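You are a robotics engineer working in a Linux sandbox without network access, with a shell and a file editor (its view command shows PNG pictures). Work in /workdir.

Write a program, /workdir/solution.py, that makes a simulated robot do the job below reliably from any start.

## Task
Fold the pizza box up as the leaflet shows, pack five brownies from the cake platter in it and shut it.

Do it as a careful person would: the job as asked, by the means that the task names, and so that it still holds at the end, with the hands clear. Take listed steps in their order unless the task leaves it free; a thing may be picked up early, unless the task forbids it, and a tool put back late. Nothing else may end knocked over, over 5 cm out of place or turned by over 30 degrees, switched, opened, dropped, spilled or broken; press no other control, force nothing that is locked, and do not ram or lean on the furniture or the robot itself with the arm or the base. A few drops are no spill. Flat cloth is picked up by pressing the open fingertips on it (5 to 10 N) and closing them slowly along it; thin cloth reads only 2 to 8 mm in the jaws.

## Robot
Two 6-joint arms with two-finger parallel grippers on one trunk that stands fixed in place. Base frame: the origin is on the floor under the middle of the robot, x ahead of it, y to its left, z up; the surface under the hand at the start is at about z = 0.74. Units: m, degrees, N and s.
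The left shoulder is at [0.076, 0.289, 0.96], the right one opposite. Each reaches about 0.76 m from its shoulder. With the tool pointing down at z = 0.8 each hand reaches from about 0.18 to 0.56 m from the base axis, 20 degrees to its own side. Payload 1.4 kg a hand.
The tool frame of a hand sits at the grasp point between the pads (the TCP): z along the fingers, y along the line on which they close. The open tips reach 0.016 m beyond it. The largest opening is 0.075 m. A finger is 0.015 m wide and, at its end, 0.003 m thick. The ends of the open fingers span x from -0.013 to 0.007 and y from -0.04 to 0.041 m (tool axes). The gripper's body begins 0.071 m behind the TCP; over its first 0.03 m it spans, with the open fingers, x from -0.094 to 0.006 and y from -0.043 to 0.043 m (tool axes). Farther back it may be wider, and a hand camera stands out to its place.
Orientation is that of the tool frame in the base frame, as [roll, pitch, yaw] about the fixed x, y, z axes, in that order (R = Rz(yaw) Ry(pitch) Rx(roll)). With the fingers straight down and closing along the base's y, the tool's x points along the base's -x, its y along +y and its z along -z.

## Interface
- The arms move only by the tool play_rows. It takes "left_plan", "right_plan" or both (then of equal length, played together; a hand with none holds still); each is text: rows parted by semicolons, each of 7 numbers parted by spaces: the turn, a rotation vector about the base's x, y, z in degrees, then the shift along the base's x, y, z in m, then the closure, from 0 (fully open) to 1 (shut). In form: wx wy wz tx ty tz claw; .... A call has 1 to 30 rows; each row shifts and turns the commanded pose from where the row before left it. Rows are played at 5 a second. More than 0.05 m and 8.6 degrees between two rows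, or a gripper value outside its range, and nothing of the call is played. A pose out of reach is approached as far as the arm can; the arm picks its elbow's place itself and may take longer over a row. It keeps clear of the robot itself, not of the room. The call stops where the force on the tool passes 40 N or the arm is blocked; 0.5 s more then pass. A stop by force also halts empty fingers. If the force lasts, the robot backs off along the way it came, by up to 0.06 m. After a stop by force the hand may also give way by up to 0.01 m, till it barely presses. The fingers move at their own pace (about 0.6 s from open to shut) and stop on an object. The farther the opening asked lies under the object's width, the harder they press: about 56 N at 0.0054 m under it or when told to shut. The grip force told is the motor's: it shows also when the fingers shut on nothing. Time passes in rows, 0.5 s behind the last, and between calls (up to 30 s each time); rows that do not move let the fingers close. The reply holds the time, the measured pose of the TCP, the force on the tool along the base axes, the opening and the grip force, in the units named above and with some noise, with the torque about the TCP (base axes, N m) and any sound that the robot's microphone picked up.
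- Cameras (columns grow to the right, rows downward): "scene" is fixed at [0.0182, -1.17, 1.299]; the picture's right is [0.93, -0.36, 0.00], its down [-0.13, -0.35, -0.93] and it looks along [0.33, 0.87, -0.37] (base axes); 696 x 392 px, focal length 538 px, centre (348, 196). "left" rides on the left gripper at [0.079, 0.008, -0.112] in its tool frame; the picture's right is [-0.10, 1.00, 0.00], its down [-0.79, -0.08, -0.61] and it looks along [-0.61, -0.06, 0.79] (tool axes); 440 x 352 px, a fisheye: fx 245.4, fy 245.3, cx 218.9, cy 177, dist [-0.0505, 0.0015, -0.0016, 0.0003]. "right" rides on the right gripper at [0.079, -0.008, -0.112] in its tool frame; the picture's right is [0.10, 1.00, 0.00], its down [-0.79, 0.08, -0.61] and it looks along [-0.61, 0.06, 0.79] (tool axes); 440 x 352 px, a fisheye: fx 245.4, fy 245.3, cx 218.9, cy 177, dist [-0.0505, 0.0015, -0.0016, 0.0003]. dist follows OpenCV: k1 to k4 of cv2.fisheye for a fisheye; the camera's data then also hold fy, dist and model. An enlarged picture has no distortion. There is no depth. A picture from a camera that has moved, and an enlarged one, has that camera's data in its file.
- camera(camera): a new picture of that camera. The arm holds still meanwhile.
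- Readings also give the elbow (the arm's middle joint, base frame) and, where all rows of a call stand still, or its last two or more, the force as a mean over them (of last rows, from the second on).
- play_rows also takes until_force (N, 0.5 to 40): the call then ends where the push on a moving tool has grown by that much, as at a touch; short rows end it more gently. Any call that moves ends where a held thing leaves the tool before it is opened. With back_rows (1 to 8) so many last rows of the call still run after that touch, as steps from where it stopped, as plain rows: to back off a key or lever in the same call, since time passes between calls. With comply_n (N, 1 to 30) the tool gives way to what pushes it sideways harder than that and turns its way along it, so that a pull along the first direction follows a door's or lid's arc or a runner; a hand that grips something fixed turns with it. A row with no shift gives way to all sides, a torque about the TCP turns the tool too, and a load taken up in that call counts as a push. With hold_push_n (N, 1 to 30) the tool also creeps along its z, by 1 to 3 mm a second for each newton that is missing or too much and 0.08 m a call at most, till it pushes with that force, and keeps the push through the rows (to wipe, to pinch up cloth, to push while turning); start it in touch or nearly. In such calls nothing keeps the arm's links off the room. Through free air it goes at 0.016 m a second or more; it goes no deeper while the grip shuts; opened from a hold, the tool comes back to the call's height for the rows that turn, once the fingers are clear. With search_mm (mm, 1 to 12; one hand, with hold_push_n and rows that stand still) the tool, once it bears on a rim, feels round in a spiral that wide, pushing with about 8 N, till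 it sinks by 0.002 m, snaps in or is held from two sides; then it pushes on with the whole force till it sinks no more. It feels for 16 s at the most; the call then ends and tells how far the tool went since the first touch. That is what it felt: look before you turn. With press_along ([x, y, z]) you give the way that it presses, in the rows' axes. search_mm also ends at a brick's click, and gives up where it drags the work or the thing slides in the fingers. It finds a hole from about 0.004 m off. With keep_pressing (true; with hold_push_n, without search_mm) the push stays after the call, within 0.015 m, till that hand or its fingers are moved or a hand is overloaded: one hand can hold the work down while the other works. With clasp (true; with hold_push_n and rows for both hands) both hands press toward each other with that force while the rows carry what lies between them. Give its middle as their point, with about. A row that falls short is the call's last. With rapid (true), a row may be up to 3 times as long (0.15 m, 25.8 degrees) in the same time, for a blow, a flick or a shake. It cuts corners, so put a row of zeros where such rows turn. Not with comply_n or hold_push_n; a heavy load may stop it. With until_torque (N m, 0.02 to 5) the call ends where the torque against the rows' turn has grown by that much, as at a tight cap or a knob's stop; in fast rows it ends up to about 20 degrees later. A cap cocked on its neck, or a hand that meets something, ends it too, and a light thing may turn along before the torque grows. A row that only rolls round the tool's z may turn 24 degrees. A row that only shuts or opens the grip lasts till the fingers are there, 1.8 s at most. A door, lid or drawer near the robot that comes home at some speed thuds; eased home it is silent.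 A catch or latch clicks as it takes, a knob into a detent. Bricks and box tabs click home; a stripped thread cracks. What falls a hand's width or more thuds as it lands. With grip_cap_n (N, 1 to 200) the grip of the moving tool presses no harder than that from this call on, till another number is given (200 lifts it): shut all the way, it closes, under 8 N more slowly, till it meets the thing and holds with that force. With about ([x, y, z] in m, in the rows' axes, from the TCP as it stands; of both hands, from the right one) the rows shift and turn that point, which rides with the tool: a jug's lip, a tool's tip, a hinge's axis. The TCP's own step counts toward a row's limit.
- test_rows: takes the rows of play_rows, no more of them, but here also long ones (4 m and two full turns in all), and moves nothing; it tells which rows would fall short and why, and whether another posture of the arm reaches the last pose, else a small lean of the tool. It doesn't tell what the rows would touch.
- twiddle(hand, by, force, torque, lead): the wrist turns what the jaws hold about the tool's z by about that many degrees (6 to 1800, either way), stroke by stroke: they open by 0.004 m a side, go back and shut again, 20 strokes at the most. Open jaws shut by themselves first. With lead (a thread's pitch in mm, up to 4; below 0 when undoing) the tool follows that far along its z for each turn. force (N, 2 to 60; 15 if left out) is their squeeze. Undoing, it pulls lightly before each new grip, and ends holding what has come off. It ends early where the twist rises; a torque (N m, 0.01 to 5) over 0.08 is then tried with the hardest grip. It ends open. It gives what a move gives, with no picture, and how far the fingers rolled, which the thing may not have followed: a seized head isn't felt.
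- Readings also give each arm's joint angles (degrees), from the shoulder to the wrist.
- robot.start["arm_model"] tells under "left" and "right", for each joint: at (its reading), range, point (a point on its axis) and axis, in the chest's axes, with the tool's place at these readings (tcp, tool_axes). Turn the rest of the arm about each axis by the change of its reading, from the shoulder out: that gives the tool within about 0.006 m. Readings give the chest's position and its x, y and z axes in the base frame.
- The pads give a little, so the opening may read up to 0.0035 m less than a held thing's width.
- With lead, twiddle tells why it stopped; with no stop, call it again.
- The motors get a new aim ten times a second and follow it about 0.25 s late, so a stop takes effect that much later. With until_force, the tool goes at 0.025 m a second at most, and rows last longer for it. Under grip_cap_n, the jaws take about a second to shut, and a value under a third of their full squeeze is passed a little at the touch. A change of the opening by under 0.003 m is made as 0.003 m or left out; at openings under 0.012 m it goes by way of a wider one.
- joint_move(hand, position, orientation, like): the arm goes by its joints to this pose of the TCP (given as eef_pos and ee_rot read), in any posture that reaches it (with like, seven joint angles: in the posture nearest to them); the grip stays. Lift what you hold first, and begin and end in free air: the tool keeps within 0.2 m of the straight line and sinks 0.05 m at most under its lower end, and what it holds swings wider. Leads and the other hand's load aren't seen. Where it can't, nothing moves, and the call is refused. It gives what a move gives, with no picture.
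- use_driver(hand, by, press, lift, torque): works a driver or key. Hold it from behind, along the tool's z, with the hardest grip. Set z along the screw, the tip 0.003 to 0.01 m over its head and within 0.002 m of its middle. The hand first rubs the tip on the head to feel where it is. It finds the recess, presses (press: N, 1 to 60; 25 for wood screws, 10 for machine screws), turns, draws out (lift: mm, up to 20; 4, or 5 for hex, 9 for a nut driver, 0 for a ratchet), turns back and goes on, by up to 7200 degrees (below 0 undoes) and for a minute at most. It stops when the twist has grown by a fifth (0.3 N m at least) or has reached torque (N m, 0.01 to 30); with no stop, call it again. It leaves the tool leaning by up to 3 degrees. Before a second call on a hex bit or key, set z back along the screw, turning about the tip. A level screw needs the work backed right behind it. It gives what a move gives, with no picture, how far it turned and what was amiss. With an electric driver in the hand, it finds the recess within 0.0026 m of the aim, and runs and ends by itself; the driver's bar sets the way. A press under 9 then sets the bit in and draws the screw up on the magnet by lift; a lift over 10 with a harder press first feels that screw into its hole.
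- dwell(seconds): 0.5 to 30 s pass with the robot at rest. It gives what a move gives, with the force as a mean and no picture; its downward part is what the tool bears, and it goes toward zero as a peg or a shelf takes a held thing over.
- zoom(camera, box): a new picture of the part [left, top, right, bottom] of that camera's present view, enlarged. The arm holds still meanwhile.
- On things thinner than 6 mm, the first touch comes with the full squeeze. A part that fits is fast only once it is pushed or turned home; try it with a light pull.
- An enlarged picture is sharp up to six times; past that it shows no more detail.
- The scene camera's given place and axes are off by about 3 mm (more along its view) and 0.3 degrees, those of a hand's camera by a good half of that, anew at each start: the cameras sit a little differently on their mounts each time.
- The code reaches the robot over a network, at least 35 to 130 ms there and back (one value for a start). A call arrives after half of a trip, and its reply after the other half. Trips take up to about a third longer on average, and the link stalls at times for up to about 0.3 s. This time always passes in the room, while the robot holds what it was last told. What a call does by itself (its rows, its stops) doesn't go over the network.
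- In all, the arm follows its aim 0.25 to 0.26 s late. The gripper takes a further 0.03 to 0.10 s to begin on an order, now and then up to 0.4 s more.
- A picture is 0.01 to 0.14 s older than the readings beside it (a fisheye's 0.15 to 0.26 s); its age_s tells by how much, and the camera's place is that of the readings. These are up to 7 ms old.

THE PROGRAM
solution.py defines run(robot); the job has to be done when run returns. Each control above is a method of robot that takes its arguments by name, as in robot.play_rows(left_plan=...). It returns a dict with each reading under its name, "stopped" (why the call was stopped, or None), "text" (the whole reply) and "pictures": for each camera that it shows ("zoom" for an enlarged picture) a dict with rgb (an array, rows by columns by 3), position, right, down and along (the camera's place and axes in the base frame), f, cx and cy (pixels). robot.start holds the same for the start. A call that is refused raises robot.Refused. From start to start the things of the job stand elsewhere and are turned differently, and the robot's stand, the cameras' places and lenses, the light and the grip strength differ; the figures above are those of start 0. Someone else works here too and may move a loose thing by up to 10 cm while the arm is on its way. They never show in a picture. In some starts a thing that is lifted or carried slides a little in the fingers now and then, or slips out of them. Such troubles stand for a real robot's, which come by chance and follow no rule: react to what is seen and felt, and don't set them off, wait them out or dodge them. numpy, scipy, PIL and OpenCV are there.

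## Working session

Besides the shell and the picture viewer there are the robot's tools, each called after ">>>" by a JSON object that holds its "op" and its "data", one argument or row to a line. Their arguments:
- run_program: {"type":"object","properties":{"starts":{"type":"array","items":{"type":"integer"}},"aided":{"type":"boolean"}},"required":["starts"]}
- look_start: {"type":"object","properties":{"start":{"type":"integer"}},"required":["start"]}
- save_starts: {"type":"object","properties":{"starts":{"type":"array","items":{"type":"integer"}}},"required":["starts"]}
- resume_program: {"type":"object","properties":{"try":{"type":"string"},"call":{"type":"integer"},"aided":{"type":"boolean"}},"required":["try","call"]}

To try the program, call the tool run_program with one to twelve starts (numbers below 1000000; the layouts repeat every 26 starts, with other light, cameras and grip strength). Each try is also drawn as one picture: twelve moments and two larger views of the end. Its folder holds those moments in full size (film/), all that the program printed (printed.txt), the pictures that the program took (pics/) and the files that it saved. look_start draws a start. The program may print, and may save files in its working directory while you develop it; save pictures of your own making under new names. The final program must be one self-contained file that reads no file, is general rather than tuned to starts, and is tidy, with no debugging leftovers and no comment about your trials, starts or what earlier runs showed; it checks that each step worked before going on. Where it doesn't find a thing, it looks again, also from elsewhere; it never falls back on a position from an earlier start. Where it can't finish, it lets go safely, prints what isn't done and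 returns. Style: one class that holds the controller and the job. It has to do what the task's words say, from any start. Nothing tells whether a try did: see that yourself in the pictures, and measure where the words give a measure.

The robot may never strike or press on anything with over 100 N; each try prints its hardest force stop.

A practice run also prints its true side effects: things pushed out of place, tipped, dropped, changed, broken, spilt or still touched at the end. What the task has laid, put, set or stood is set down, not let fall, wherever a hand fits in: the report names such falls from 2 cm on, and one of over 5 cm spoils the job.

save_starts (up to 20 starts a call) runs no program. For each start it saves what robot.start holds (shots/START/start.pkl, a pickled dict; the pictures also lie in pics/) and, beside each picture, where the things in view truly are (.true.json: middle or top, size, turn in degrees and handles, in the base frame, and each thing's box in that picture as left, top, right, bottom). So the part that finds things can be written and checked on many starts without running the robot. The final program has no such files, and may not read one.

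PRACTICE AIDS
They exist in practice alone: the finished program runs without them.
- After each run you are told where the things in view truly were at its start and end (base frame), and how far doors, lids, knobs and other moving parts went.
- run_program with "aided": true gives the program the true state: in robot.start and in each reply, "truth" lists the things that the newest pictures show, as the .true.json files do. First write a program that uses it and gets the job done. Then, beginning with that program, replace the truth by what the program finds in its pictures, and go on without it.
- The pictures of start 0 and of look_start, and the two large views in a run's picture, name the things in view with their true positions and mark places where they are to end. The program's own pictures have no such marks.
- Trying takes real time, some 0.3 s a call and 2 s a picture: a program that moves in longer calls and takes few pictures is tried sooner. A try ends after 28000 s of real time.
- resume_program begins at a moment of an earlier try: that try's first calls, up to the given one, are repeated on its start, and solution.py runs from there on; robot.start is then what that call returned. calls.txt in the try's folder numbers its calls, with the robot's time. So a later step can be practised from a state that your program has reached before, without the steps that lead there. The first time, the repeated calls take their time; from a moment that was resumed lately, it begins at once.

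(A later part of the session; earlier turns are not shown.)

```bash
cd /workdir; wc -l src/*.py; cat src/i_shut.py src/z_run.py; cat /tmp/x3.py; cat /tmp/e.py; cat dev/mk.sh
```

```text
   375 src/a_head.py
   275 src/b_see.py
   195 src/c_move.py
   180 src/d_job.py
   251 src/e_two.py
   157 src/f_wall.py
   165 src/g_lid.py
   191 src/h_pack.py
   101 src/i_shut.py
     4 src/z_run.py
  1894 total

    # ------------------------------------------------------------ shutting the lid

    def shut_phases(self, across, pitch):
        """Waypoints to come behind the lid, to stand it up, to lead its wings and then its flap in, to press it down
        and to come away."""
        rest, bent, at = self.angle('back wall'), self.angle('lid'), partial(self.lid_way, across, pitch)
        over = [at(*step, push=2) for step in ((92, 28, 0.13, 58), (92, 42, 0.12, 50), (92, 55, 0.11, 40), (90, 71, 0.105, 30))
                if sum(step[:2]) > min(rest + bent, 150)]
        if rest + bent < 60:
            come = [at(rest, bent, 0.27, 72, 0.03), at(rest, bent, 0.165, 72, 0.022)]
            rise = [at(*step, push=1) for step in ((rest + 8, bent, 0.165, 72), *self.RISE)] + [at(90, 9, 0.14, 64, push=0.5)]
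        else:
            come, rise = [at(rest, bent, 0.12, np.interp(rest + bent, (100, 160), (64, 32)), off) for off in (0.06, 0.02)], []
        return [come, rise, over, [at(90, bent, 0.105, lean, push=2) for bent, lean in ((75, 28), (79, 26), (84, 24))],
                [at(90, 90, 0.105, 22, push=push) for push in (3, 8)], [at(90, 90, 0.105, 22, off) for off in (0.004, 0.03, 0.12)]]

    def lid_path(self, across, pitch):
        return [way for phase in self.shut_phases(across, pitch) for way in phase[:1] + phase[-1:]]

    def in_front(self, *steps):
        """Waypoints of the left hand's shut fingers in front of the box, from steps of y and z in mm."""
        return {'left': [self.way(vec(0, *step) / 1000, turn(X, -38) @ attitude(), 0) for step in steps]}

    def lower_lid(self):
        """Push the lid over with the right hand, while the left one steadies the box and then tucks the flap in."""
        lying = self.angle('back wall') + self.angle('lid') < 60
        self.park('right')
        if lying:
            self.take_box(28, 0.03)
            place = vec(max(0.35, self.table_edge + 0.08), 0.12, 0)
            if np.linalg.norm((place - self.state[BOX]) * [1, 0.4, 0.2]) > 0.015:
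                self.slide('left', place)
            self.hold_still(12, 28)
        choice = self.easiest([Choice(60 * abs(across) + 0.1 * pitch, 'right', partial(self.lid_path, across, pitch))
                               for across, pitch in product((0, 0.025, 0.05, -0.03, -0.06), (0, 12, 24))], False)
        come, rise, over, tuck, press, away = self.shut_phases(*choice.phases.args)
        self.glide('right', lifted(come[0], 0.12 * lying))
        if not self.settle({'right': come}, 0.005) and self.miss('right', come[-1]) > 0.02:
            raise GiveUp('the lid is out of reach')
        if lying:
            self.move({'right': rise}, step=0.016, still=1)
            self.leave_box(28, 0.03)
        self.settle(self.in_front((125, 70), (112, 27)), 0.004, step=0.02)
        self.move(self.in_front((106, 27)), step=0.01)
        self.move({'right': over}, step=0.012, still=1)
        self.settle(self.in_front((135, 35), (140, 80), (130, 106)), 0.003, step=0.02)
        self.move(self.in_front((103, 91), (85, 80)), step=0.008, still=1)
        self.move({'right': tuck, **self.in_front((85, 70), (86, 64), (90, 64))}, step=0.005, still=2)
        self.settle(self.in_front((125, 72), (200, 150)), 0.03, step=0.025)
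        self.move({'right': press}, step=0.01, still=SET)
        self.settle({'right': away}, 0.03, step=0.012)
        self.disturb(0.008, 3)

    def is_shut(self):
        """Whether the lid is seen to lie level, with no cake showing."""
        picture = self.inspect({'back wall': (88, 4), 'lid': (80, 12)})
        cake = find_cake(self.from_above('left', picture, 0.023, self.state[BOX][:2] - 0.07, (70, 70), 0.002))
        return self.angle('back wall') + self.angle('lid') > 171 and cake.mean() < 0.03

    def shut(self):
        for _ in range(3):
            self.lower_lid()
            self.park('right')
            if self.is_shut():
                return
            self.expect('back wall', 74, 4)
            self.expect('lid', 57, 4)
        raise GiveUp('the lid does not stay shut')

    # ------------------------------------------------------------ the whole job

    def retire(self):
        """Let go of the box and take both hands out of the way."""
        self.move({'right': [self.aim['right']._replace(width=OPEN, wrench=np.zeros(6))]} if self.holding else
                  {hand: [self.aim[hand]] for hand in HANDS}, still=1, grip_cap_n=200)
        if self.holding:
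            self.settle({'right': [lifted(self.aim['right'], 0.05)]}, 0.03)
            self.park('right')
            self.reset(TILT, 0, 0)
            self.leave_box()
        self.let_go()
        for hand in HANDS:
            self.park(hand)

    def steps(self):
        return [('find the blank and the brownies', self.survey), ('fold the sides up', self.fold_sides),
                ('stand the sides upright', self.flatten_sides), ('fold the ears in', self.fold_ears),
                ('roll the front wall over the ears', self.fold_front_wall),
                ('crease the back wall, the wings and the flap', self.fold_lid), ('pack five brownies', self.pack),
                ('shut the lid', self.shut)]

    def run(self):
        steps = self.steps()
        try:
            while steps:
                steps[0][1]()
                del steps[0]
        except (GiveUp, self.robot.Refused) as trouble:
            print('Stopped: %s. Not done: %s.' % (trouble, '; '.join(name for name, _ in steps)))
        self.retire()


def run(robot):
    PizzaBoxJob(robot).run()
def shut_exp(j):
    x = np.clip(0.355, j.table_edge + 0.04, j.platter_edge - 0.14)
    j.present(x, 0.14, 8, 6)
    j.twist('flap', 20, 135)
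    j.stand_back(0.36, -0.33, 0.26, attitude(-25, roll=70))
    j.present(max(0.302, j.platter_edge - 0.274), 0.12, 0, 0)
    j.leave_box()
    j.expect('back wall', 24, 7); j.expect('lid', -3, 7)
    j.press_wall()
    j.mark('stage6')
    j.pack()
    j.mark('stage7')
    j.shut()
    j.robot.dwell(seconds=20); j.snap('left'); j.mark('after')
def run(robot): main(robot, shut_exp, '087', retire=True)
class Exp(Dev):
    def FINGERTIP(s, h): return -s.width(h) / 2 * Y * (h == 'left' and s.stage == 4)
    def roll(s):
        s.rolls = getattr(s, 'rolls', 0) + 1
        if s.rolls > 3: raise GiveUp('three rolls failed')
        r = super().roll(); s.mark('roll'); return r
def run(robot): main(robot, lambda j: j.go(), retire=True, cls=Exp)
#!/bin/bash
cd /workdir; cat src/[a-y]_*.py dev/wrap.py $1 > solution.py; cp solution.py /tmp/job.py; python3 -m py_compile solution.py && rm -rf __pycache__
```

```bash
cd /workdir; cat src/h_pack.py; cat /tmp/pc.py; cat dev/v3.py
```

```text
    # ------------------------------------------------------------ packing the brownies

    # Two columns of slots: X, the Y where a brownie comes down, and the Y that it is then moved up to.
    SLOTS = [(x, *ys) for ys in ((-0.045, -0.059), (0.012, -0.009), (0.055, 0.041)) for x in (0.04, -0.04)]
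    GENTLE = 2.8                                           # the force that holds a brownie without a dent

    def easiest(self, choices, clear=True, least=-np.inf):
        """The choice whose waypoints are best within reach and clear of the box, or None if none scores the least."""
        rim, best = self.obstacles(), (least, None)
        for choice in sorted(choices, key=lambda choice: choice.cost):
            if 12 - choice.cost > best[0]:
                ways = stack(choice.phases())
                margin = min(self.margin(choice.hand, ways).min(), self.leeway(ways, rim).min() if clear else np.inf)
                best = max(best, (min(margin, 12, 3 * margin) - choice.cost, choice), key=lambda entry: entry[0])
        return best[1]

    @staticmethod
    def astride(spot, heading, pitch, short, width, up=0.0):
        """The jaws are astride of a brownie that stands on spot, their tips so far short of its middle."""
        tool = attitude(heading, pitch)
        tip = spot + (up + 0.001 + 0.007 * sin(pitch)) * Z - short * turn(Z, heading)[:, 0]
        return Way(tip - tool @ TIP, tool, width, np.zeros(6))

    def pick_ways(self, heading, pitch, short, spot):
        """Waypoints to look at a brownie from higher up and from close by, to stand astride of it and to lift it."""
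        at = partial(self.astride, spot, heading, pitch, short)
        return [self.astride(spot, heading, pitch, short + 0.06 * sin(pitch) ** 2, 0.07, 0.11), at(0.07, 0.04), at(0.07), at(0.047, 0.032)]

    def place_ways(self, heading, pitch, short, slot):
        """Waypoints to bring a brownie over a slot, down, up to its neighbour and to let go."""
        origin, axes = self.box_frame()
        down, home = (origin + axes @ vec(slot[0], y, CARD) for y in slot[1:])
        return [self.astride(spot, heading + np.degrees(self.state[BOX][2]), pitch, short, width, up) for spot, width, up in (
            (down, 0.047, 0.085), (down, 0.047, 0.005), (home, 0.047, 0.004), (home, 0.047, 0.001), (home, 0.062, 0.001))]

    def spot_brownie(self, hand, near, reach):
        """Look for the brownie that is nearest to a spot: its spot and yaw, and how its spot shifts with its height."""
        picture = self.snap(hand)
        found = self.find_brownies(hand, picture, near[2] - TABLE, near[:2], vec(reach, reach))
        found = found[(found[:, 3] > 0.6) & (self.is_inside(found) == self.is_inside(near[None]))]
        if not len(found):
            return None
        x, y, yaw, _ = found[np.linalg.norm(found[:, :2] - near[:2], axis=1).argmin()]
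        ray = self.eye(hand, picture, self.state)[0] - vec(x, y, near[2] + BROWNIE[2])
        return vec(x, y, near[2]), yaw, ray / ray[2]

    def pick(self, spot, yaw):
        """Lift the brownie that is near a spot. Tells which hand holds it and how, or None."""
        for _ in range(3):
            turns = (0,) if spot[0] > self.platter_edge else (0, 90, -90)
            choice = self.easiest([
                Choice(0.12 * pitch + 0.4 * abs(skew) + 500 * short + 0.01 * abs(quarter), hand,
                       partial(self.pick_ways, yaw + quarter + skew, pitch, short, spot))
                for hand, quarter, skew, pitch, short in product(HANDS, turns, (0, 7, -7, 14, -14), range(8, 57, 6), (0, 0.009))], least=-30)
            if not choice:
                return None
            hand, grip = choice.hand, choice.phases.args[:3]
            self.park(OTHER[hand])
            self.glide(hand, choice.phases()[0], 0.01)
            first = self.spot_brownie(hand, spot, 0.12)
            if not first:
                return None
            planned, (spot, yaw, slope) = vec(*spot[:2], yaw / 400), first
            if np.abs(planned - [*spot[:2], yaw / 400]).max() > 0.03:
                continue
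            self.settle({hand: self.pick_ways(*grip, spot)[1:2]}, 0.004)
            second = self.spot_brownie(hand, spot, 0.04)
            if not second:
                continue
            parallax = second[2] - slope                   # the two views differ if the hand's height is not as reckoned
            rise = np.clip(parallax @ (spot - second[0]) / (parallax @ parallax + 0.1), -0.008, 0.008)
            if np.linalg.norm(spot - second[0] - rise * parallax) > 0.014:
                continue
            spot = second[0] + second[2] * [rise, rise, np.clip(rise, -0.004, 0.002)]
            _, close, around, up = self.pick_ways(*grip, spot)
            self.settle({hand: [close]}, 0.003)
            self.move({hand: [around]}, step=0.015, still=1)
            self.set_jaws(hand, 0, self.GENTLE)
            if self.width(hand) > 0.0455:                  # they have stalled by rubbing on the platter
                self.set_jaws(hand, 0, self.GENTLE + 1)
            if self.holds(hand):
                self.settle({hand: [gripping(up)]}, 0.008, step=0.02)
                if self.holds(hand):
                    return hand, *grip[1:]
            self.set_jaws(hand, around.width, self.GENTLE)
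            self.move({hand: [lifted(around, 0.075)]}, grip_cap_n=200)
        return None

    def set_jaws(self, hand, width, cap):
        """Tell the jaws an opening in one go: part of the way shut, they would squeeze a soft thing too hard."""
        self.move({hand: [self.aim[hand]._replace(width=width)] * 2}, step=1, still=2, grip_cap_n=cap)

    def holds(self, hand):
        return 0.034 < self.width(hand) < 0.053

    def carry_ways(self, start, above, share, height):
        """Waypoints to carry a brownie at some height to beside the box, with this share of the hand's turn, and then
        over the wall to a waypoint."""
        origin, axes = self.box_frame()
        along = (above.tcp + above.tool @ TIP - origin) @ axes[:, 1]
        beside = self.way(vec(0.16, along, height), axes.T @ between(start, above, share).tool, above.width)
        begin, over = (lifted(way, max((to.tcp + to.tool @ TIP - way.tcp - way.tool @ TIP)[2], 0))
                       for way, to in ((start, beside), (beside, above)))
        return [between(*ends, part) for ends in ((begin, beside), (over, above)) for part in np.linspace(0, 1, 5)]

    def carry(self, hand, above):
        """Take the brownie that a hand holds to a waypoint over the box. It stays low till it is beside the box."""
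        start = self.aim[hand]._replace(width=above.width)
        if self.in_box(hand, TIP)[0][0] > 0.15:
            ways = self.easiest([Choice(100 * height - share, hand, partial(self.carry_ways, start, above, share, height))
                                 for share, height in product(np.linspace(0, 1, 5), (0.045, 0.065, 0.09, 0.12, 0.16))]).phases()
            self.move({hand: [gripping(ways[0]), gripping(ways[4])]})
            over = ways[5]
        else:
            over = self.over_the_box(hand, above)[0]
        if self.holds(hand):
            self.settle({hand: [gripping(over)]}, 0.01, step=0.025)
            self.settle({hand: [gripping(above)]}, 0.005)

    def place(self, hand, picked, short, slot):
        """Set the brownie that a hand holds, picked at some pitch, down in a slot."""
        choice = self.easiest([Choice(0.2 * abs(pitch - picked) + 0.1 * pitch, hand, partial(self.place_ways, heading, pitch, short, slot))
                               for heading, pitch in product((90, -90), range(0, 46, 5))])
        above, down, *home, released = choice.phases()
        self.carry(hand, above)
        if self.holds(hand):
            self.move({hand: [gripping(down)]}, step=0.02, still=1)
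            self.move({hand: [gripping(way) for way in home]}, step=0.01, still=1)
        self.set_jaws(hand, released.width, self.GENTLE)
        self.move({hand: [lifted(self.aim[hand], 0.08)]}, grip_cap_n=200)
        self.disturb(0.002, 0.5)

    def on_floor(self, brownies):
        """Where brownies (rows that begin with x, y) are in the box frame."""
        origin, axes = self.box_frame()
        return (brownies[:, :2] - origin[:2]) @ axes[:2, :2]

    def is_inside(self, brownies):
        return np.abs(self.on_floor(brownies)).max(1) < 0.09

    def is_packed(self, brownies):
        """Which brownies lie in one of the box's columns, clear of where the lid's wings and flap go."""
        across, along = self.on_floor(brownies).T
        return (np.abs(np.abs(across) - 0.04) < 0.02) & (np.abs(along + 0.01) < 0.067)

    def look_in(self, hand):
        """The brownies that are seen in the box."""
        choice = self.easiest([Choice(0.1 * pitch + 2 * np.linalg.norm(rotvec_of(attitude(heading) @ self.aim[hand].tool.T)), hand,
                                      lambda tool=attitude(heading, pitch): [self.way(NONE, tool, OPEN, 0.21 * Z)])
                               for heading, pitch in product((90, 45, 0, -45, -90), (0, 10, 20, 30))])
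        self.glide(hand, choice.phases()[0])
        found = self.find_brownies(hand, self.look(hand), CARD, self.state[BOX][:2], vec(0.11, 0.11))
        return found[self.is_inside(found)]

    def note_brownies(self, hand, picture):
        """Add the brownies that a picture shows outside the box to those that are known."""
        for brownie in self.find_brownies(hand, picture, PLATTER, vec(0.48, 0), vec(0.3, 0.42)):
            if brownie[3] > 0.6 and not self.is_inside(brownie[None])[0]:
                self.loose = [known for known in self.loose if np.linalg.norm(known[:2] - brownie[:2]) > 0.042] + [brownie]

    def seek_brownies(self):
        """Look over the platter and the table with both hands."""
        self.loose = []
        for hand in HANDS:
            self.park(OTHER[hand])
            for x, pitch in ((min(self.platter_edge - 0.17, 0.48), 35), (0.33, 0)):
                self.overhead(hand, x, 0.1, 0.24, -10, pitch)
                self.note_brownies(hand, self.snap(hand))

    def pack(self):
        """Bring brownies into the box till five are seen in it."""
        inside, self.loose = np.zeros((0, 4)), []
        for _ in range(12):
            taken = self.on_floor(inside[self.is_packed(inside)])
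            free = [slot for slot in self.SLOTS if np.all(np.any(np.abs(taken - slot[:2]) > (0.062, 0.046), 1))]
            astray = inside[~self.is_packed(inside)]
            if not self.loose and not len(astray):
                self.seek_brownies()
            self.loose.sort(key=lambda brownie: -brownie[1])
            if not free or not (self.loose or len(astray)):
                break
            x, y, yaw, _ = astray[0] if len(astray) else self.loose.pop()
            held = self.pick(vec(x, y, TABLE + (PLATTER if x > self.platter_edge else 0.002)), yaw)
            if held:
                self.place(*held, free[0])
            inside = self.look_in(held[0] if held else 'left' if y > 0 else 'right')
            if len(inside) >= 5 and self.is_packed(inside).all():
                return
        if len(inside) < 5:
            raise GiveUp('only %d brownies are in the box' % len(inside))
import sys,json,glob,os; sys.path.insert(0,'/workdir/dev')
from ov import *
def shots(run,st):
    """(call, hand, job, picture) for each camera call"""
    d='/workdir/runs/%s_start%s/'%(run,st)
    T=pickle.load(open(d+'trace.pkl','rb')); S=[pickle.loads(v) for v in pickle.load(open(d+'snaps.pkl','rb')).values()]
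    C=[(n,k['camera'],r) for n,name,k,r in T if name=='camera']
    F=sorted(f for f in glob.glob(d+'pics/*.png') if 'scene' not in f); F=F[len(F)-len(C):]
    for (n,h,r),f in zip(C,F):
        s=max((s for s in S if s['n']<n),key=lambda s:s['n'],default=None)
        if s is None or h not in s['gain']: continue
        j=Dev.__new__(Dev); j.__dict__.update(s); j.aim={a:Way(*w) for a,w in s['aim'].items()}; j.out=sys.stdout
        p={k:np.array(v) if isinstance(v,list) else v for k,v in json.load(open(f[:-4]+'.json')).items()}
        p['rgb']=np.clip(cv2.imread(f)[...,::-1]*j.gain[h],0,255).astype(np.uint8)
        yield n,h,j,p
# v3.py run/start/n ... : prior overlay (or posterior with a trailing +)
import sys; sys.path.insert(0,'/workdir/dev')
from vev import *
ims=[]
for a in sys.argv[1:]:
    run,st,n=a.rstrip('+').split('/'); P,S=balanced(run,st); p=min(P,key=lambda p:abs(p['n']-int(n))); j=mk(p,S)
    if a[-1]=='+': j.observe(p['hand'],p['pic'])
    print(a,(j.state[BOX]*[1e3,1e3,57.3]-p['box']*[1e3,1e3,1]).round(),' '.join('%s~%.0f(%.0f)±%.0f' % (short(n), j.angle(n), p['ang'].get(n, 0), j.doubt(n)) for n in HINGES if abs(j.angle(n)-p['ang'].get(n, 0)) > 4))
    ims.append(draw(j,p,1.15,a))
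sheet(ims,3)
```

```bash
cd /workdir; cat src/a_head.py
```

```text
"""Fold a pizza box from its flat blank, pack five brownies in it and shut it.

Frames: "base" is the robot's frame. The "box" frame sits on the table under the middle of the box's floor,
with X across the box (away from the robot), Y toward its front wall and Z up. Lengths are in m, forces in N,
angles in degrees except in the arm's joints and in the estimator's state, which are in radians.
"""
import re
from collections import namedtuple
from functools import partial
from itertools import product

import cv2
import numpy as np
from scipy.ndimage import center_of_mass, map_coordinates
from scipy.spatial.transform import Rotation

HANDS = ('left', 'right')
OTHER = {'left': 'right', 'right': 'left'}
SIDE = {'left': 1, 'right': -1}
EYE = X, Y, Z = np.eye(3)
SKEW = np.cross(EYE, EYE[:, None]).reshape(3, 9)
TABLE = 0.74
CARD = 0.003
OPEN = 0.075
TIP = np.array([-0.001, 0, 0.016])      # between the fingers' ends, in the tool frame
HEEL = np.array([-0.094, 0, -0.071])    # the corner of the gripper's body that is opposite to the camera
FINGER = np.array([[x, y, z] for z, xs, ys in ((0.018, (-0.012, 0.009), (-0.002, 0.005)), (-0.06, (-0.06, 0.009), (-0.002, 0.025)))
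                   for x in xs for y in ys])          # the corners of a wedge that holds a finger
NONE = np.zeros(3)


# ---------------------------------------------------------------- rotations

def vec(*values):
    return np.array(values, float)


def spin(rotvec):
    """Rotation matrix of a rotation vector in radians. Like the functions of the arms, it also takes stacks."""
    angle = np.sqrt(np.square(rotvec).sum(-1))[..., None, None] + 1e-12
    skew = (rotvec @ SKEW).reshape(*angle.shape[:-2], 3, 3) / angle
    return EYE + np.sin(angle) * skew + (1 - np.cos(angle)) * (skew @ skew)


def turn(axis, degrees):
    return spin(np.radians(degrees)[..., None] * axis)


def apply(matrix, vector):
    return (matrix @ vector[..., None])[..., 0]


def undo(matrix):
    return np.swapaxes(matrix, -1, -2)


def cross(a, b):
    a, b = np.asarray(a), np.asarray(b)
    return a[..., [1, 2, 0]] * b[..., [2, 0, 1]] - a[..., [2, 0, 1]] * b[..., [1, 2, 0]]


def rotvec_of(matrix):
    return Rotation.from_matrix(matrix).as_rotvec()


def cos(degrees):
    return np.cos(np.radians(degrees))


def sin(degrees):
    return np.sin(np.radians(degrees))


def attitude(yaw=0, pitch=0, roll=0):
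    """Tool pointing down. At yaw 0 it closes along Y, with its camera toward -X; pitch swings the tips to +X."""
    return turn(Z, yaw) @ turn(Y, -pitch) @ turn(X, roll) @ np.diag([-1.0, 1.0, -1.0])


# ---------------------------------------------------------------- the arms

UPPER_ARM, FOREARM, WRIST, ELBOW_BEND = 0.264, 0.25224, 0.074, np.radians(13.76)
WRIST_TO_TCP = vec(0.044, 0, 0.1663)
JOINT_RANGE = np.radians([[-148, 148], [-88, 118], [2, 175], [-88, 88], [-88, 88], [-118, 118]])
STIFFNESS = vec(80, 80, 80, 10, 10, 10)                    # of the motors, N m / rad
BORNE = np.triu(np.ones((6, 6))) * vec(0, 1.5, 1.0, 0.45, 0.4, 0.8)      # the links' masses that each joint bears
FLEX = 0.07                                                # of the links, as a share of the motors' give
MOST_STRAIN = 0.084                                        # a command farther from the tool counts as a blocked arm
FRICTION_LAG = np.radians([0.23, 0.6, 0.36, 0.28, 0.35, 0.28])
# The robot keeps the commanded hand (these points of it, in the tool frame) away from a ledge of its trunk.
HULL = np.array([[x, side * y, z] for side in (-1, 1) for x, y, z in (
    (0.004, 0.04, 0.012), (0.004, 0.05, -0.03), (-0.035, 0.054, -0.029), (-0.093, 0.06, -0.063), (0.004, 0.061, -0.058),
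    (-0.092, 0.023, -0.095), (0.004, 0.035, -0.104), (0.042, 0.003, -0.135), (0.097, 0.002, -0.124), (-0.052, 0.036, -0.203))])
LEDGE = vec(0, 0, 0.8295), vec(0.144, 1, 0.0255)           # its middle and half size
COLUMN = vec(0, 0, -0.03), vec(0.05, 0.06, 0.09)           # the same for the foot of each arm, from its root
POLE = vec(-0.055, 0)                                      # an upright between the arms
LEDGE_GAP = 0.024


def outside(points, middle, half):
    """How far points are from a box."""
    x, y, z = (np.abs(points[..., k] - middle[..., k]) - half[..., k] for k in range(3))
    return np.sqrt(sum(np.maximum(part, 0) ** 2 for part in (x, y, z))) + np.minimum(np.maximum(np.maximum(x, y), z), 0)


def finger_faces(width):
    """The wedge that holds both fingers, in the tool frame: outward normals and their distances."""
    normals = np.array([[0, 0, 1], [1, 0, 0], [-1, 0, 0.6], [0, 1, 0.2], [0, -1, 0.2], [0, 0, -1]])
    lengths = np.linalg.norm(normals, axis=1)
    return normals / lengths[:, None], vec(0.016, 0.007, 0.0196, width / 2 + 0.0062, width / 2 + 0.0062, 0.071) / lengths


def forward(root, q):
    """TCP position and orientation, Jacobian, the joints' torque from the arm's weight, and spots on the forearm."""
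    q = np.moveaxis(q, -1, 0)[..., None]
    swing = spin(q[0] * Z)
    outward, across, up = swing[..., 0], swing[..., 1], swing[..., 2]
    shoulder = root + 0.02 * outward
    elbow = shoulder + UPPER_ARM * (np.sin(q[1]) * outward + np.cos(q[1]) * Z)
    slope = q[1] + q[2] - ELBOW_BEND
    wrist = elbow + FOREARM * (np.sin(slope) * outward + np.cos(slope) * Z)
    link = swing @ spin((q[1] + q[2] + q[3]) * Y)
    centre = wrist + WRIST * link[..., 2]
    tool = link @ spin(q[4] * X) @ spin(q[5] * Z)
    tcp = centre + tool @ WRIST_TO_TCP
    points = np.stack([shoulder - 0.02 * outward, shoulder, elbow, wrist, centre, centre], -2)
    axes = np.stack([up, across, across, across, link[..., 0], tool[..., 2]], -2)
    jacobian = undo(np.concatenate([cross(axes, tcp[..., None, :] - points), axes], -1))
    middles = np.stack([shoulder, (shoulder + elbow) / 2, (elbow + wrist) / 2, centre, centre, (centre + tcp) / 2], -2)
    moments = BORNE @ middles - BORNE.sum(1)[:, None] * points
    forearm = np.stack([wrist + share * (elbow - wrist) for share in (0, 0.2, 0.44)], -2)
    return tcp, tool, jacobian, (cross(moments, -9.8 * Z) * axes).sum(-1), forearm


def inverse(root, tcp, tool):
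    """Joint angles for a TCP pose, and how many m of reach are to spare."""
    x, y, z = np.moveaxis(tcp - tool @ WRIST_TO_TCP - root, -1, 0)
    swing = np.arctan2(y, x)
    local = spin(-swing[..., None] * Z) @ tool
    pitch = np.arctan2(local[..., 0, 2], local[..., 2, 2]) % (2 * np.pi)
    out, up = np.hypot(x, y) - 0.02 - WRIST * np.sin(pitch), z - WRIST * np.cos(pitch)
    bend = np.arccos(np.clip((out ** 2 + up ** 2 - UPPER_ARM ** 2 - FOREARM ** 2) / (2 * UPPER_ARM * FOREARM), -1, 1))
    shoulder = np.arctan2(out, up) - np.arctan2(FOREARM * np.sin(bend), UPPER_ARM + FOREARM * np.cos(bend))
    elbow = bend + ELBOW_BEND
    q = np.stack([swing, shoulder, elbow, pitch - shoulder - elbow, -np.arcsin(np.clip(local[..., 1, 2], -1, 1)),
                  np.arctan2(local[..., 1, 0], local[..., 1, 1])], -1)
    return q, UPPER_ARM + FOREARM - np.hypot(out, up)


# ---------------------------------------------------------------- the blank

Panel = namedtuple('Panel', 'parent hinge outward outline')


def make_panels():
    """The blank's panels as it lies flat, parents before their children."""
    def both(*half):
        return list(half) + [(-x, y) for x, y in half[::-1]]

    panels = {
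        'floor': (None, (0, 0), (0, 1), both((0.0964, 0.1015), (0.0964, -0.1015))),
        'front wall': ('floor', (0, 0.1015), (0, 1), both((0.098, 0.1525), (0.098, 0.1015))),
        'wall top': ('front wall', (0, 0.1525), (0, 1), both((0.094, 0.1593), (0.094, 0.1525))),
        'inner wall': ('wall top', (0, 0.1593), (0, 1), both(
            (0.035, 0.2075), (0.037, 0.2105), (0.07, 0.2105), (0.072, 0.2075), (0.094, 0.2075), (0.094, 0.1593))),
        'back wall': ('floor', (0, -0.1015), (0, -1), both((0.097, -0.1015), (0.097, -0.1525))),
        'lid': ('back wall', (0, -0.1525), (0, -1), both((0.0935, -0.1525), (0.0935, -0.3457))),
        'flap': ('lid', (0, -0.3457), (0, -1), both((0.088, -0.3457), (0.076, -0.3887))),
    }
    for side, k in (('far', 1), ('near', -1)):
        for name, parent, hinge, outward, outline in (
                ('side', 'floor', (0.0964, 0), (1, 0),
                 [(0.0964, 0.099), (0.148, 0.099), (0.148, -0.099), (0.0964, -0.099)]),
                ('front ear', side + ' side', (0.123, 0.098), (0, 1),
                 [(0.0995, 0.098), (0.0995, 0.1597), (0.136, 0.1597), (0.146, 0.14), (0.146, 0.098)]),
                ('back ear', side + ' side', (0.123, -0.098), (0, -1),
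                 [(0.0995, -0.098), (0.0995, -0.157), (0.136, -0.157), (0.146, -0.137), (0.146, -0.098)]),
                ('wing', 'lid', (0.092, -0.265), (1, 0),
                 [(0.092, -0.159), (0.101, -0.1605), (0.109, -0.1655), (0.118, -0.1745), (0.1275, -0.1885),
                  (0.1355, -0.205), (0.1355, -0.322), (0.092, -0.34)])):
            panels[side + ' ' + name] = (parent, (k * hinge[0], hinge[1]), (k * outward[0], outward[1]),
                                         [(k * x, y) for x, y in outline])
    return {name: Panel(parent, vec(*hinge, 0), vec(*outward, 0), np.c_[outline, np.zeros(len(outline))])
            for name, (parent, hinge, outward, outline) in panels.items()}


def make_rim(spacing=0.005):
    """Points along all the panels' edges: panel number, place, direction along and out of the edge."""
    rim = []
    for number, panel in enumerate(PANELS.values()):
        corners = panel.outline
        sense = np.sign(cross(corners, np.roll(corners, -1, 0)).sum())
        for a, b in zip(corners, np.roll(corners, -1, 0)):
            length = np.linalg.norm(b - a)
            count, along = int(length / spacing), (b - a) / length
            rim += [(number, a + (b - a) * (i + 0.5) / count, along, sense * cross(along, Z)) for i in range(count)]
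    return [np.array(column) for column in zip(*rim)]


def make_stencils():
    """Each panel's shape on a grid of 1 mm, with the flat blank's origin at (400, 400)."""
    stencils = np.zeros((len(PANELS), 800, 800), np.uint8)
    for stencil, panel in zip(stencils, PANELS.values()):
        cv2.fillPoly(stencil, [np.round(panel.outline[:, :2] * 1000 + 400).astype(np.int32)], 1)
    return stencils.astype(bool)


def hangs_on(name, hinge):
    return name is not None and (name == hinge or hangs_on(PANELS[name].parent, hinge))


PANELS = make_panels()
NAMES = list(PANELS)
HINGES = NAMES[1:]
SIDES = ('far side', 'near side')
EARS = ('far back ear', 'near back ear', 'far front ear', 'near front ear')
SIDE_HEIGHT = 0.0516
# The panels that are pinched off the table: their breadth, the span of the jaws, and how far the hand leans over.
PINCH = {'far side': (SIDE_HEIGHT, 0.07, 35), 'near side': (SIDE_HEIGHT, 0.07, 35), 'inner wall': (0.0482, 0.055, 29)}
WALL = ('front wall', 'wall top', 'inner wall')
SET = 25                                                   # rows that a crease is held for, so that it takes a set
SIDE_PUSH = 158, 13                                        # how far and how hard the sides are pushed
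EAR_PUSH = {'back': 164, 'front': 128}                     # how far the ears are pushed; they spring back about half way
# The roll of the front wall, in steps: a fingertip's y and z, the tool's lean, the opening, the push and the lift that it
# takes, and which finger it is. Lengths are in mm.
WALL_X = -48
COME = (222, 60, 40, 0), (220, 10, 40, 0)
HOOK = ((218, 3, 40, 0), (218, 3, 40, 0, 0, -2), (217, 3, 40, 0, 0, -2), (214, 3, 40, 0, 1, -1), (198, 5, 40, 0, 2.5),
        (187, 24, 20, 0, 2.5), (172, 40, -3, 0, 2, -0.5), (154, 54, -15, 0, 2, -0.5), (135, 62, -20, 0, 2, -1),
        (118, 65, -20, 0, 2, -1.3))
ASIDE = (125, 88, -15, 0), (160, 88, 10, 30)
DUCK = (200, 85, 20, 0), (200, 45, 40, 0), (175, 12, 45, 0)
RAISE = ((154, 13, 45, 0, 0.5, 1), (145, 26, 45, 0, 1.5, 2.5), (133, 38, 45, 0, 3, 2.5), (115, 43, 45, 0, 4, 1),
         (102, 43, 45, 0, 4.5, 0))
SHIFT = (152, 40, 45, 0), (160, 64, 45, 40)
OVER = (135, 68, 45, 55, 1), (108, 76, 45, 55, 2), (82, 76, 45, 55, 2.5, -0.2)
PRESS = (75, 54, 25, 55, -2, -17),
HOLD = (107, 36, 25, 42, 0, -17, 1), (103, 36, 25, 42, 9, -9, 1)
EASE = (103, 36, 45, 42, 9, -3.5, 1),
FOLD = (103, 36, 25, 42, 9, -4, 1), (103, 29, -2, 34, 8, -9, 1)
DESCEND = (64, 19, 7, 28, -1.2, -2.6),
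MOVED_BY = np.array([[hangs_on(name, hinge) for hinge in HINGES] for name in NAMES])
RIM_PANEL, RIM_POINT, RIM_ALONG, RIM_OUT = make_rim()
STENCILS = make_stencils()


def fold_blank(angles):
    """Rotation and shift that take each panel from the flat blank into the box frame, for hinge angles in rad."""
    turns, shifts = [np.eye(3)], [CARD / 2 * Z]
    for name, angle in zip(HINGES, angles):
        panel = PANELS[name]
        parent = NAMES.index(panel.parent)
        local = spin(angle * cross(panel.outward, Z))
        turns.append(turns[parent] @ local)
        shifts.append(shifts[parent] + turns[parent] @ (panel.hinge - local @ panel.hinge))
    return np.array(turns), np.array(shifts)


def cast(shape, origin, rays):
    """How far along each ray the first panel is met, in units of the ray's length; inf where there is none."""
    nearest = np.full(len(rays), np.inf)
    for stencil, rotation, shift in zip(STENCILS, *shape):
        start, way = (origin - shift) @ rotation, rays @ rotation
        reach = -start[2] / np.where(np.abs(way[:, 2]) < 1e-9, 1e-9, way[:, 2])
        cell = np.clip((start[:2] + reach[:, None] * way[:, :2]) * 1000 + 400.5, 0, 799).astype(int)
        nearest = np.where(stencil[cell[:, 1], cell[:, 0]] & (reach > 0), np.minimum(nearest, reach), nearest)
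    return nearest


def outline_from(shape, eye):
    """The edge points that are seen from eye: panel number, place, direction along the edge, and whether the
    surroundings rather than more card lie behind them."""
    turns, shifts = shape[0][RIM_PANEL], shape[1][RIM_PANEL]
    point, along, out = (np.einsum('nij,nj->ni', turns, v) for v in (RIM_POINT, RIM_ALONG, RIM_OUT))
    point, normal = point + shifts, turns[:, :, 2]
    aside = cross(along, point - eye)
    aside *= (np.where((aside * out).sum(1) < 0, -1, 1) / np.linalg.norm(aside, axis=1))[:, None]
    distance = np.linalg.norm(point - eye, axis=1)
    margin = (0.001 + distance * 0.012)[:, None] * aside
    outside, inside = (cast(shape, eye, point + k * margin - eye) for k in (1, -1))
    gap = 0.012 / distance
    seen = (outside > 1 + gap) & (inside > 1 - gap) & np.isfinite(inside)
    point = point + CARD / 2 * np.sign((aside * normal).sum(1))[:, None] * normal
    return RIM_PANEL[seen], point[seen], aside[seen], along[seen], np.isinf(outside[seen])


# ---------------------------------------------------------------- pictures

def project(picture, points):
    """Pixels of points that are given in the axes of a fisheye camera."""
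    radius = np.hypot(points[..., 0], points[..., 1]) + 1e-12
    angle = np.arctan2(radius, points[..., 2])
    scale = angle * np.polyval([*picture['dist'][::-1], 1], angle ** 2) / radius
    return np.stack([picture['f'] * points[..., 0] * scale + picture['cx'],
                     picture['fy'] * points[..., 1] * scale + picture['cy']], -1)


def sample(image, pixels):
    return map_coordinates(image, [pixels[..., 1], pixels[..., 0]], order=1, cval=0)


def colour_planes(rgb):
    """Red minus blue, the same as a share of both, and brightness."""
    smooth = cv2.GaussianBlur(rgb.astype(np.float32), (0, 0), 0.7)
    red, blue = smooth[..., 0], smooth[..., 2]
    return red - blue, (red - blue) / (red + blue + 8), smooth.max(2)


def find_edges(planes, pixels, normals, reach):
    """Look along each normal for the step from card to its surroundings: offset, found, and open to view."""
    steps = np.arange(-reach - 3, reach + 3.01, 0.5)
    lines = pixels[:, None] + steps[:, None] * normals[:, None]
    tint, warmth, light = (sample(plane, lines) for plane in planes)
    drop = tint[:, 4:-8] - tint[:, 8:-4]
    valid = (warmth[:, :-12] > 0.14) & (warmth[:, 12:] < 0.12) & (light[:, 12:] > BLACK)
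    best = (drop * valid * (1 - 0.3 * np.abs(steps[6:-6]) / reach)).argmax(1)
    rows, inner = np.arange(len(best)), np.clip(best, 1, drop.shape[1] - 2)
    before, peak, after = (drop[rows, inner + k] for k in (-1, 0, 1))
    offset = steps[inner + 6] + 0.5 * np.clip(0.5 * (before - after) / np.minimum(before - 2 * peak + after, -1e-3), -1, 1)
    middle = len(steps) // 2
    clear = (light[:, middle + 6] > DARK) & ((light[:, middle - 6] > DARK) | (warmth[:, middle - 6] > 0.14))
    return offset, valid[rows, inner] & (peak > 10) & (best == inner), clear


def find_fingertip(planes, pixel):
    """Apex of the dark finger that ends near pixel, or None unless it stands out against card all round."""
    left, top = np.round(pixel).astype(int) - 14
    _, warmth, light = (cv2.resize(plane[top:top + 28, left:left + 28], None, fx=4, fy=4) for plane in planes)
    ground, finger = np.median(light[:16]), np.percentile(light[-16:], 10)
    dark = light < (ground + finger) / 2
    if ground < finger + 60 or dark[:16].any() or np.mean(warmth[~dark] > 0.14) < 0.93:
        return None
    labels = cv2.connectedComponents(dark.astype(np.uint8))[1]
    rows, columns = np.nonzero(labels == np.bincount(labels[dark]).argmax())
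    return vec(left + (columns[rows < rows.min() + 4].mean() + 0.5) / 4 - 0.5, top + rows.min() / 4 - 0.5)


def find_cake(rgb):
    """Where a picture shows a brownie's top, which is redder than card and lighter than the brownie's sides."""
    red, green, blue = np.moveaxis(cv2.GaussianBlur(rgb.astype(np.float32), (0, 0), 1), -1, 0)
    brown = (red - blue > 0.14 * (red + blue)) & (green - blue < 0.44 * (red - blue))
    lightest = cv2.dilate(cv2.blur(red * brown, (5, 5)), np.ones((25, 25)))
    return (brown & (red > np.clip(0.62 * lightest, 38, 70))).astype(np.float32)


def find_squares(mask, side):
    """Squares of this side in a mask: row, column, turn in degrees, and how well each stands out (1 at the best)."""
    half = side
    inside = np.abs(np.indices((2 * half + 1,) * 2) - half).max(0) / (side / 2)
    template = (np.clip((1 - inside) * side / 2 + 0.5, 0, 1) * 2 - (inside < 1.3)).astype(np.float32) / side ** 2
    yaws = np.arange(-42, 46, 3)
    scores = np.array([cv2.filter2D(mask, -1, cv2.warpAffine(template, cv2.getRotationMatrix2D((half, half), float(yaw), 1),
                                                             template.shape)) for yaw in yaws])
    best, found = scores.max(0), []
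    while best.max() > 0.45:
        row, column = np.unravel_index(best.argmax(), best.shape)
        peak = np.maximum(best - best.max() + 0.04, 0) * (np.abs(np.indices(best.shape).T - (row, column)).max(-1).T < side / 3)
        found.append((*center_of_mass(peak), yaws[scores[:, row, column].argmax()], best.max()))
        cv2.circle(best, (int(column), int(row)), int(0.85 * side), 0, -1)
    return np.reshape(found, (-1, 4))


BLACK, DARK = 22, 60
CARD_COLOUR = vec(220, 181, 127)
BROWNIE = vec(0.048, 0.048, 0.02)
PLATTER = 0.007                     # how high the brownies lie on it
WORK_DEPTH = 0.35                   # of the free strip of table in front of the platter

# The estimator's state. Per arm: joint offsets, sag per N m, shift of its root, shift and turn of its camera.
ARM = {'left': slice(0, 21), 'right': slice(21, 42)}
ARM_SPREAD = np.r_[np.radians([2, 2, 2, 4, 3, 3]), 0, 0.002, 0.002, 0.008, 0.008, 0.004, [0.006] * 3, [0.002] * 3, [0.004] * 3]
BOX = slice(42, 45)                 # x, y and yaw of the box frame
FOLDS = slice(45, 59)               # the hinges' angles
WOBBLE = slice(59, 65)              # what the arm's model misses in a single picture
TILT = 65                           # how far the box is tipped on its front edge
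WOBBLE_SPREAD = np.r_[[0.001] * 3, [0.004] * 3]
```

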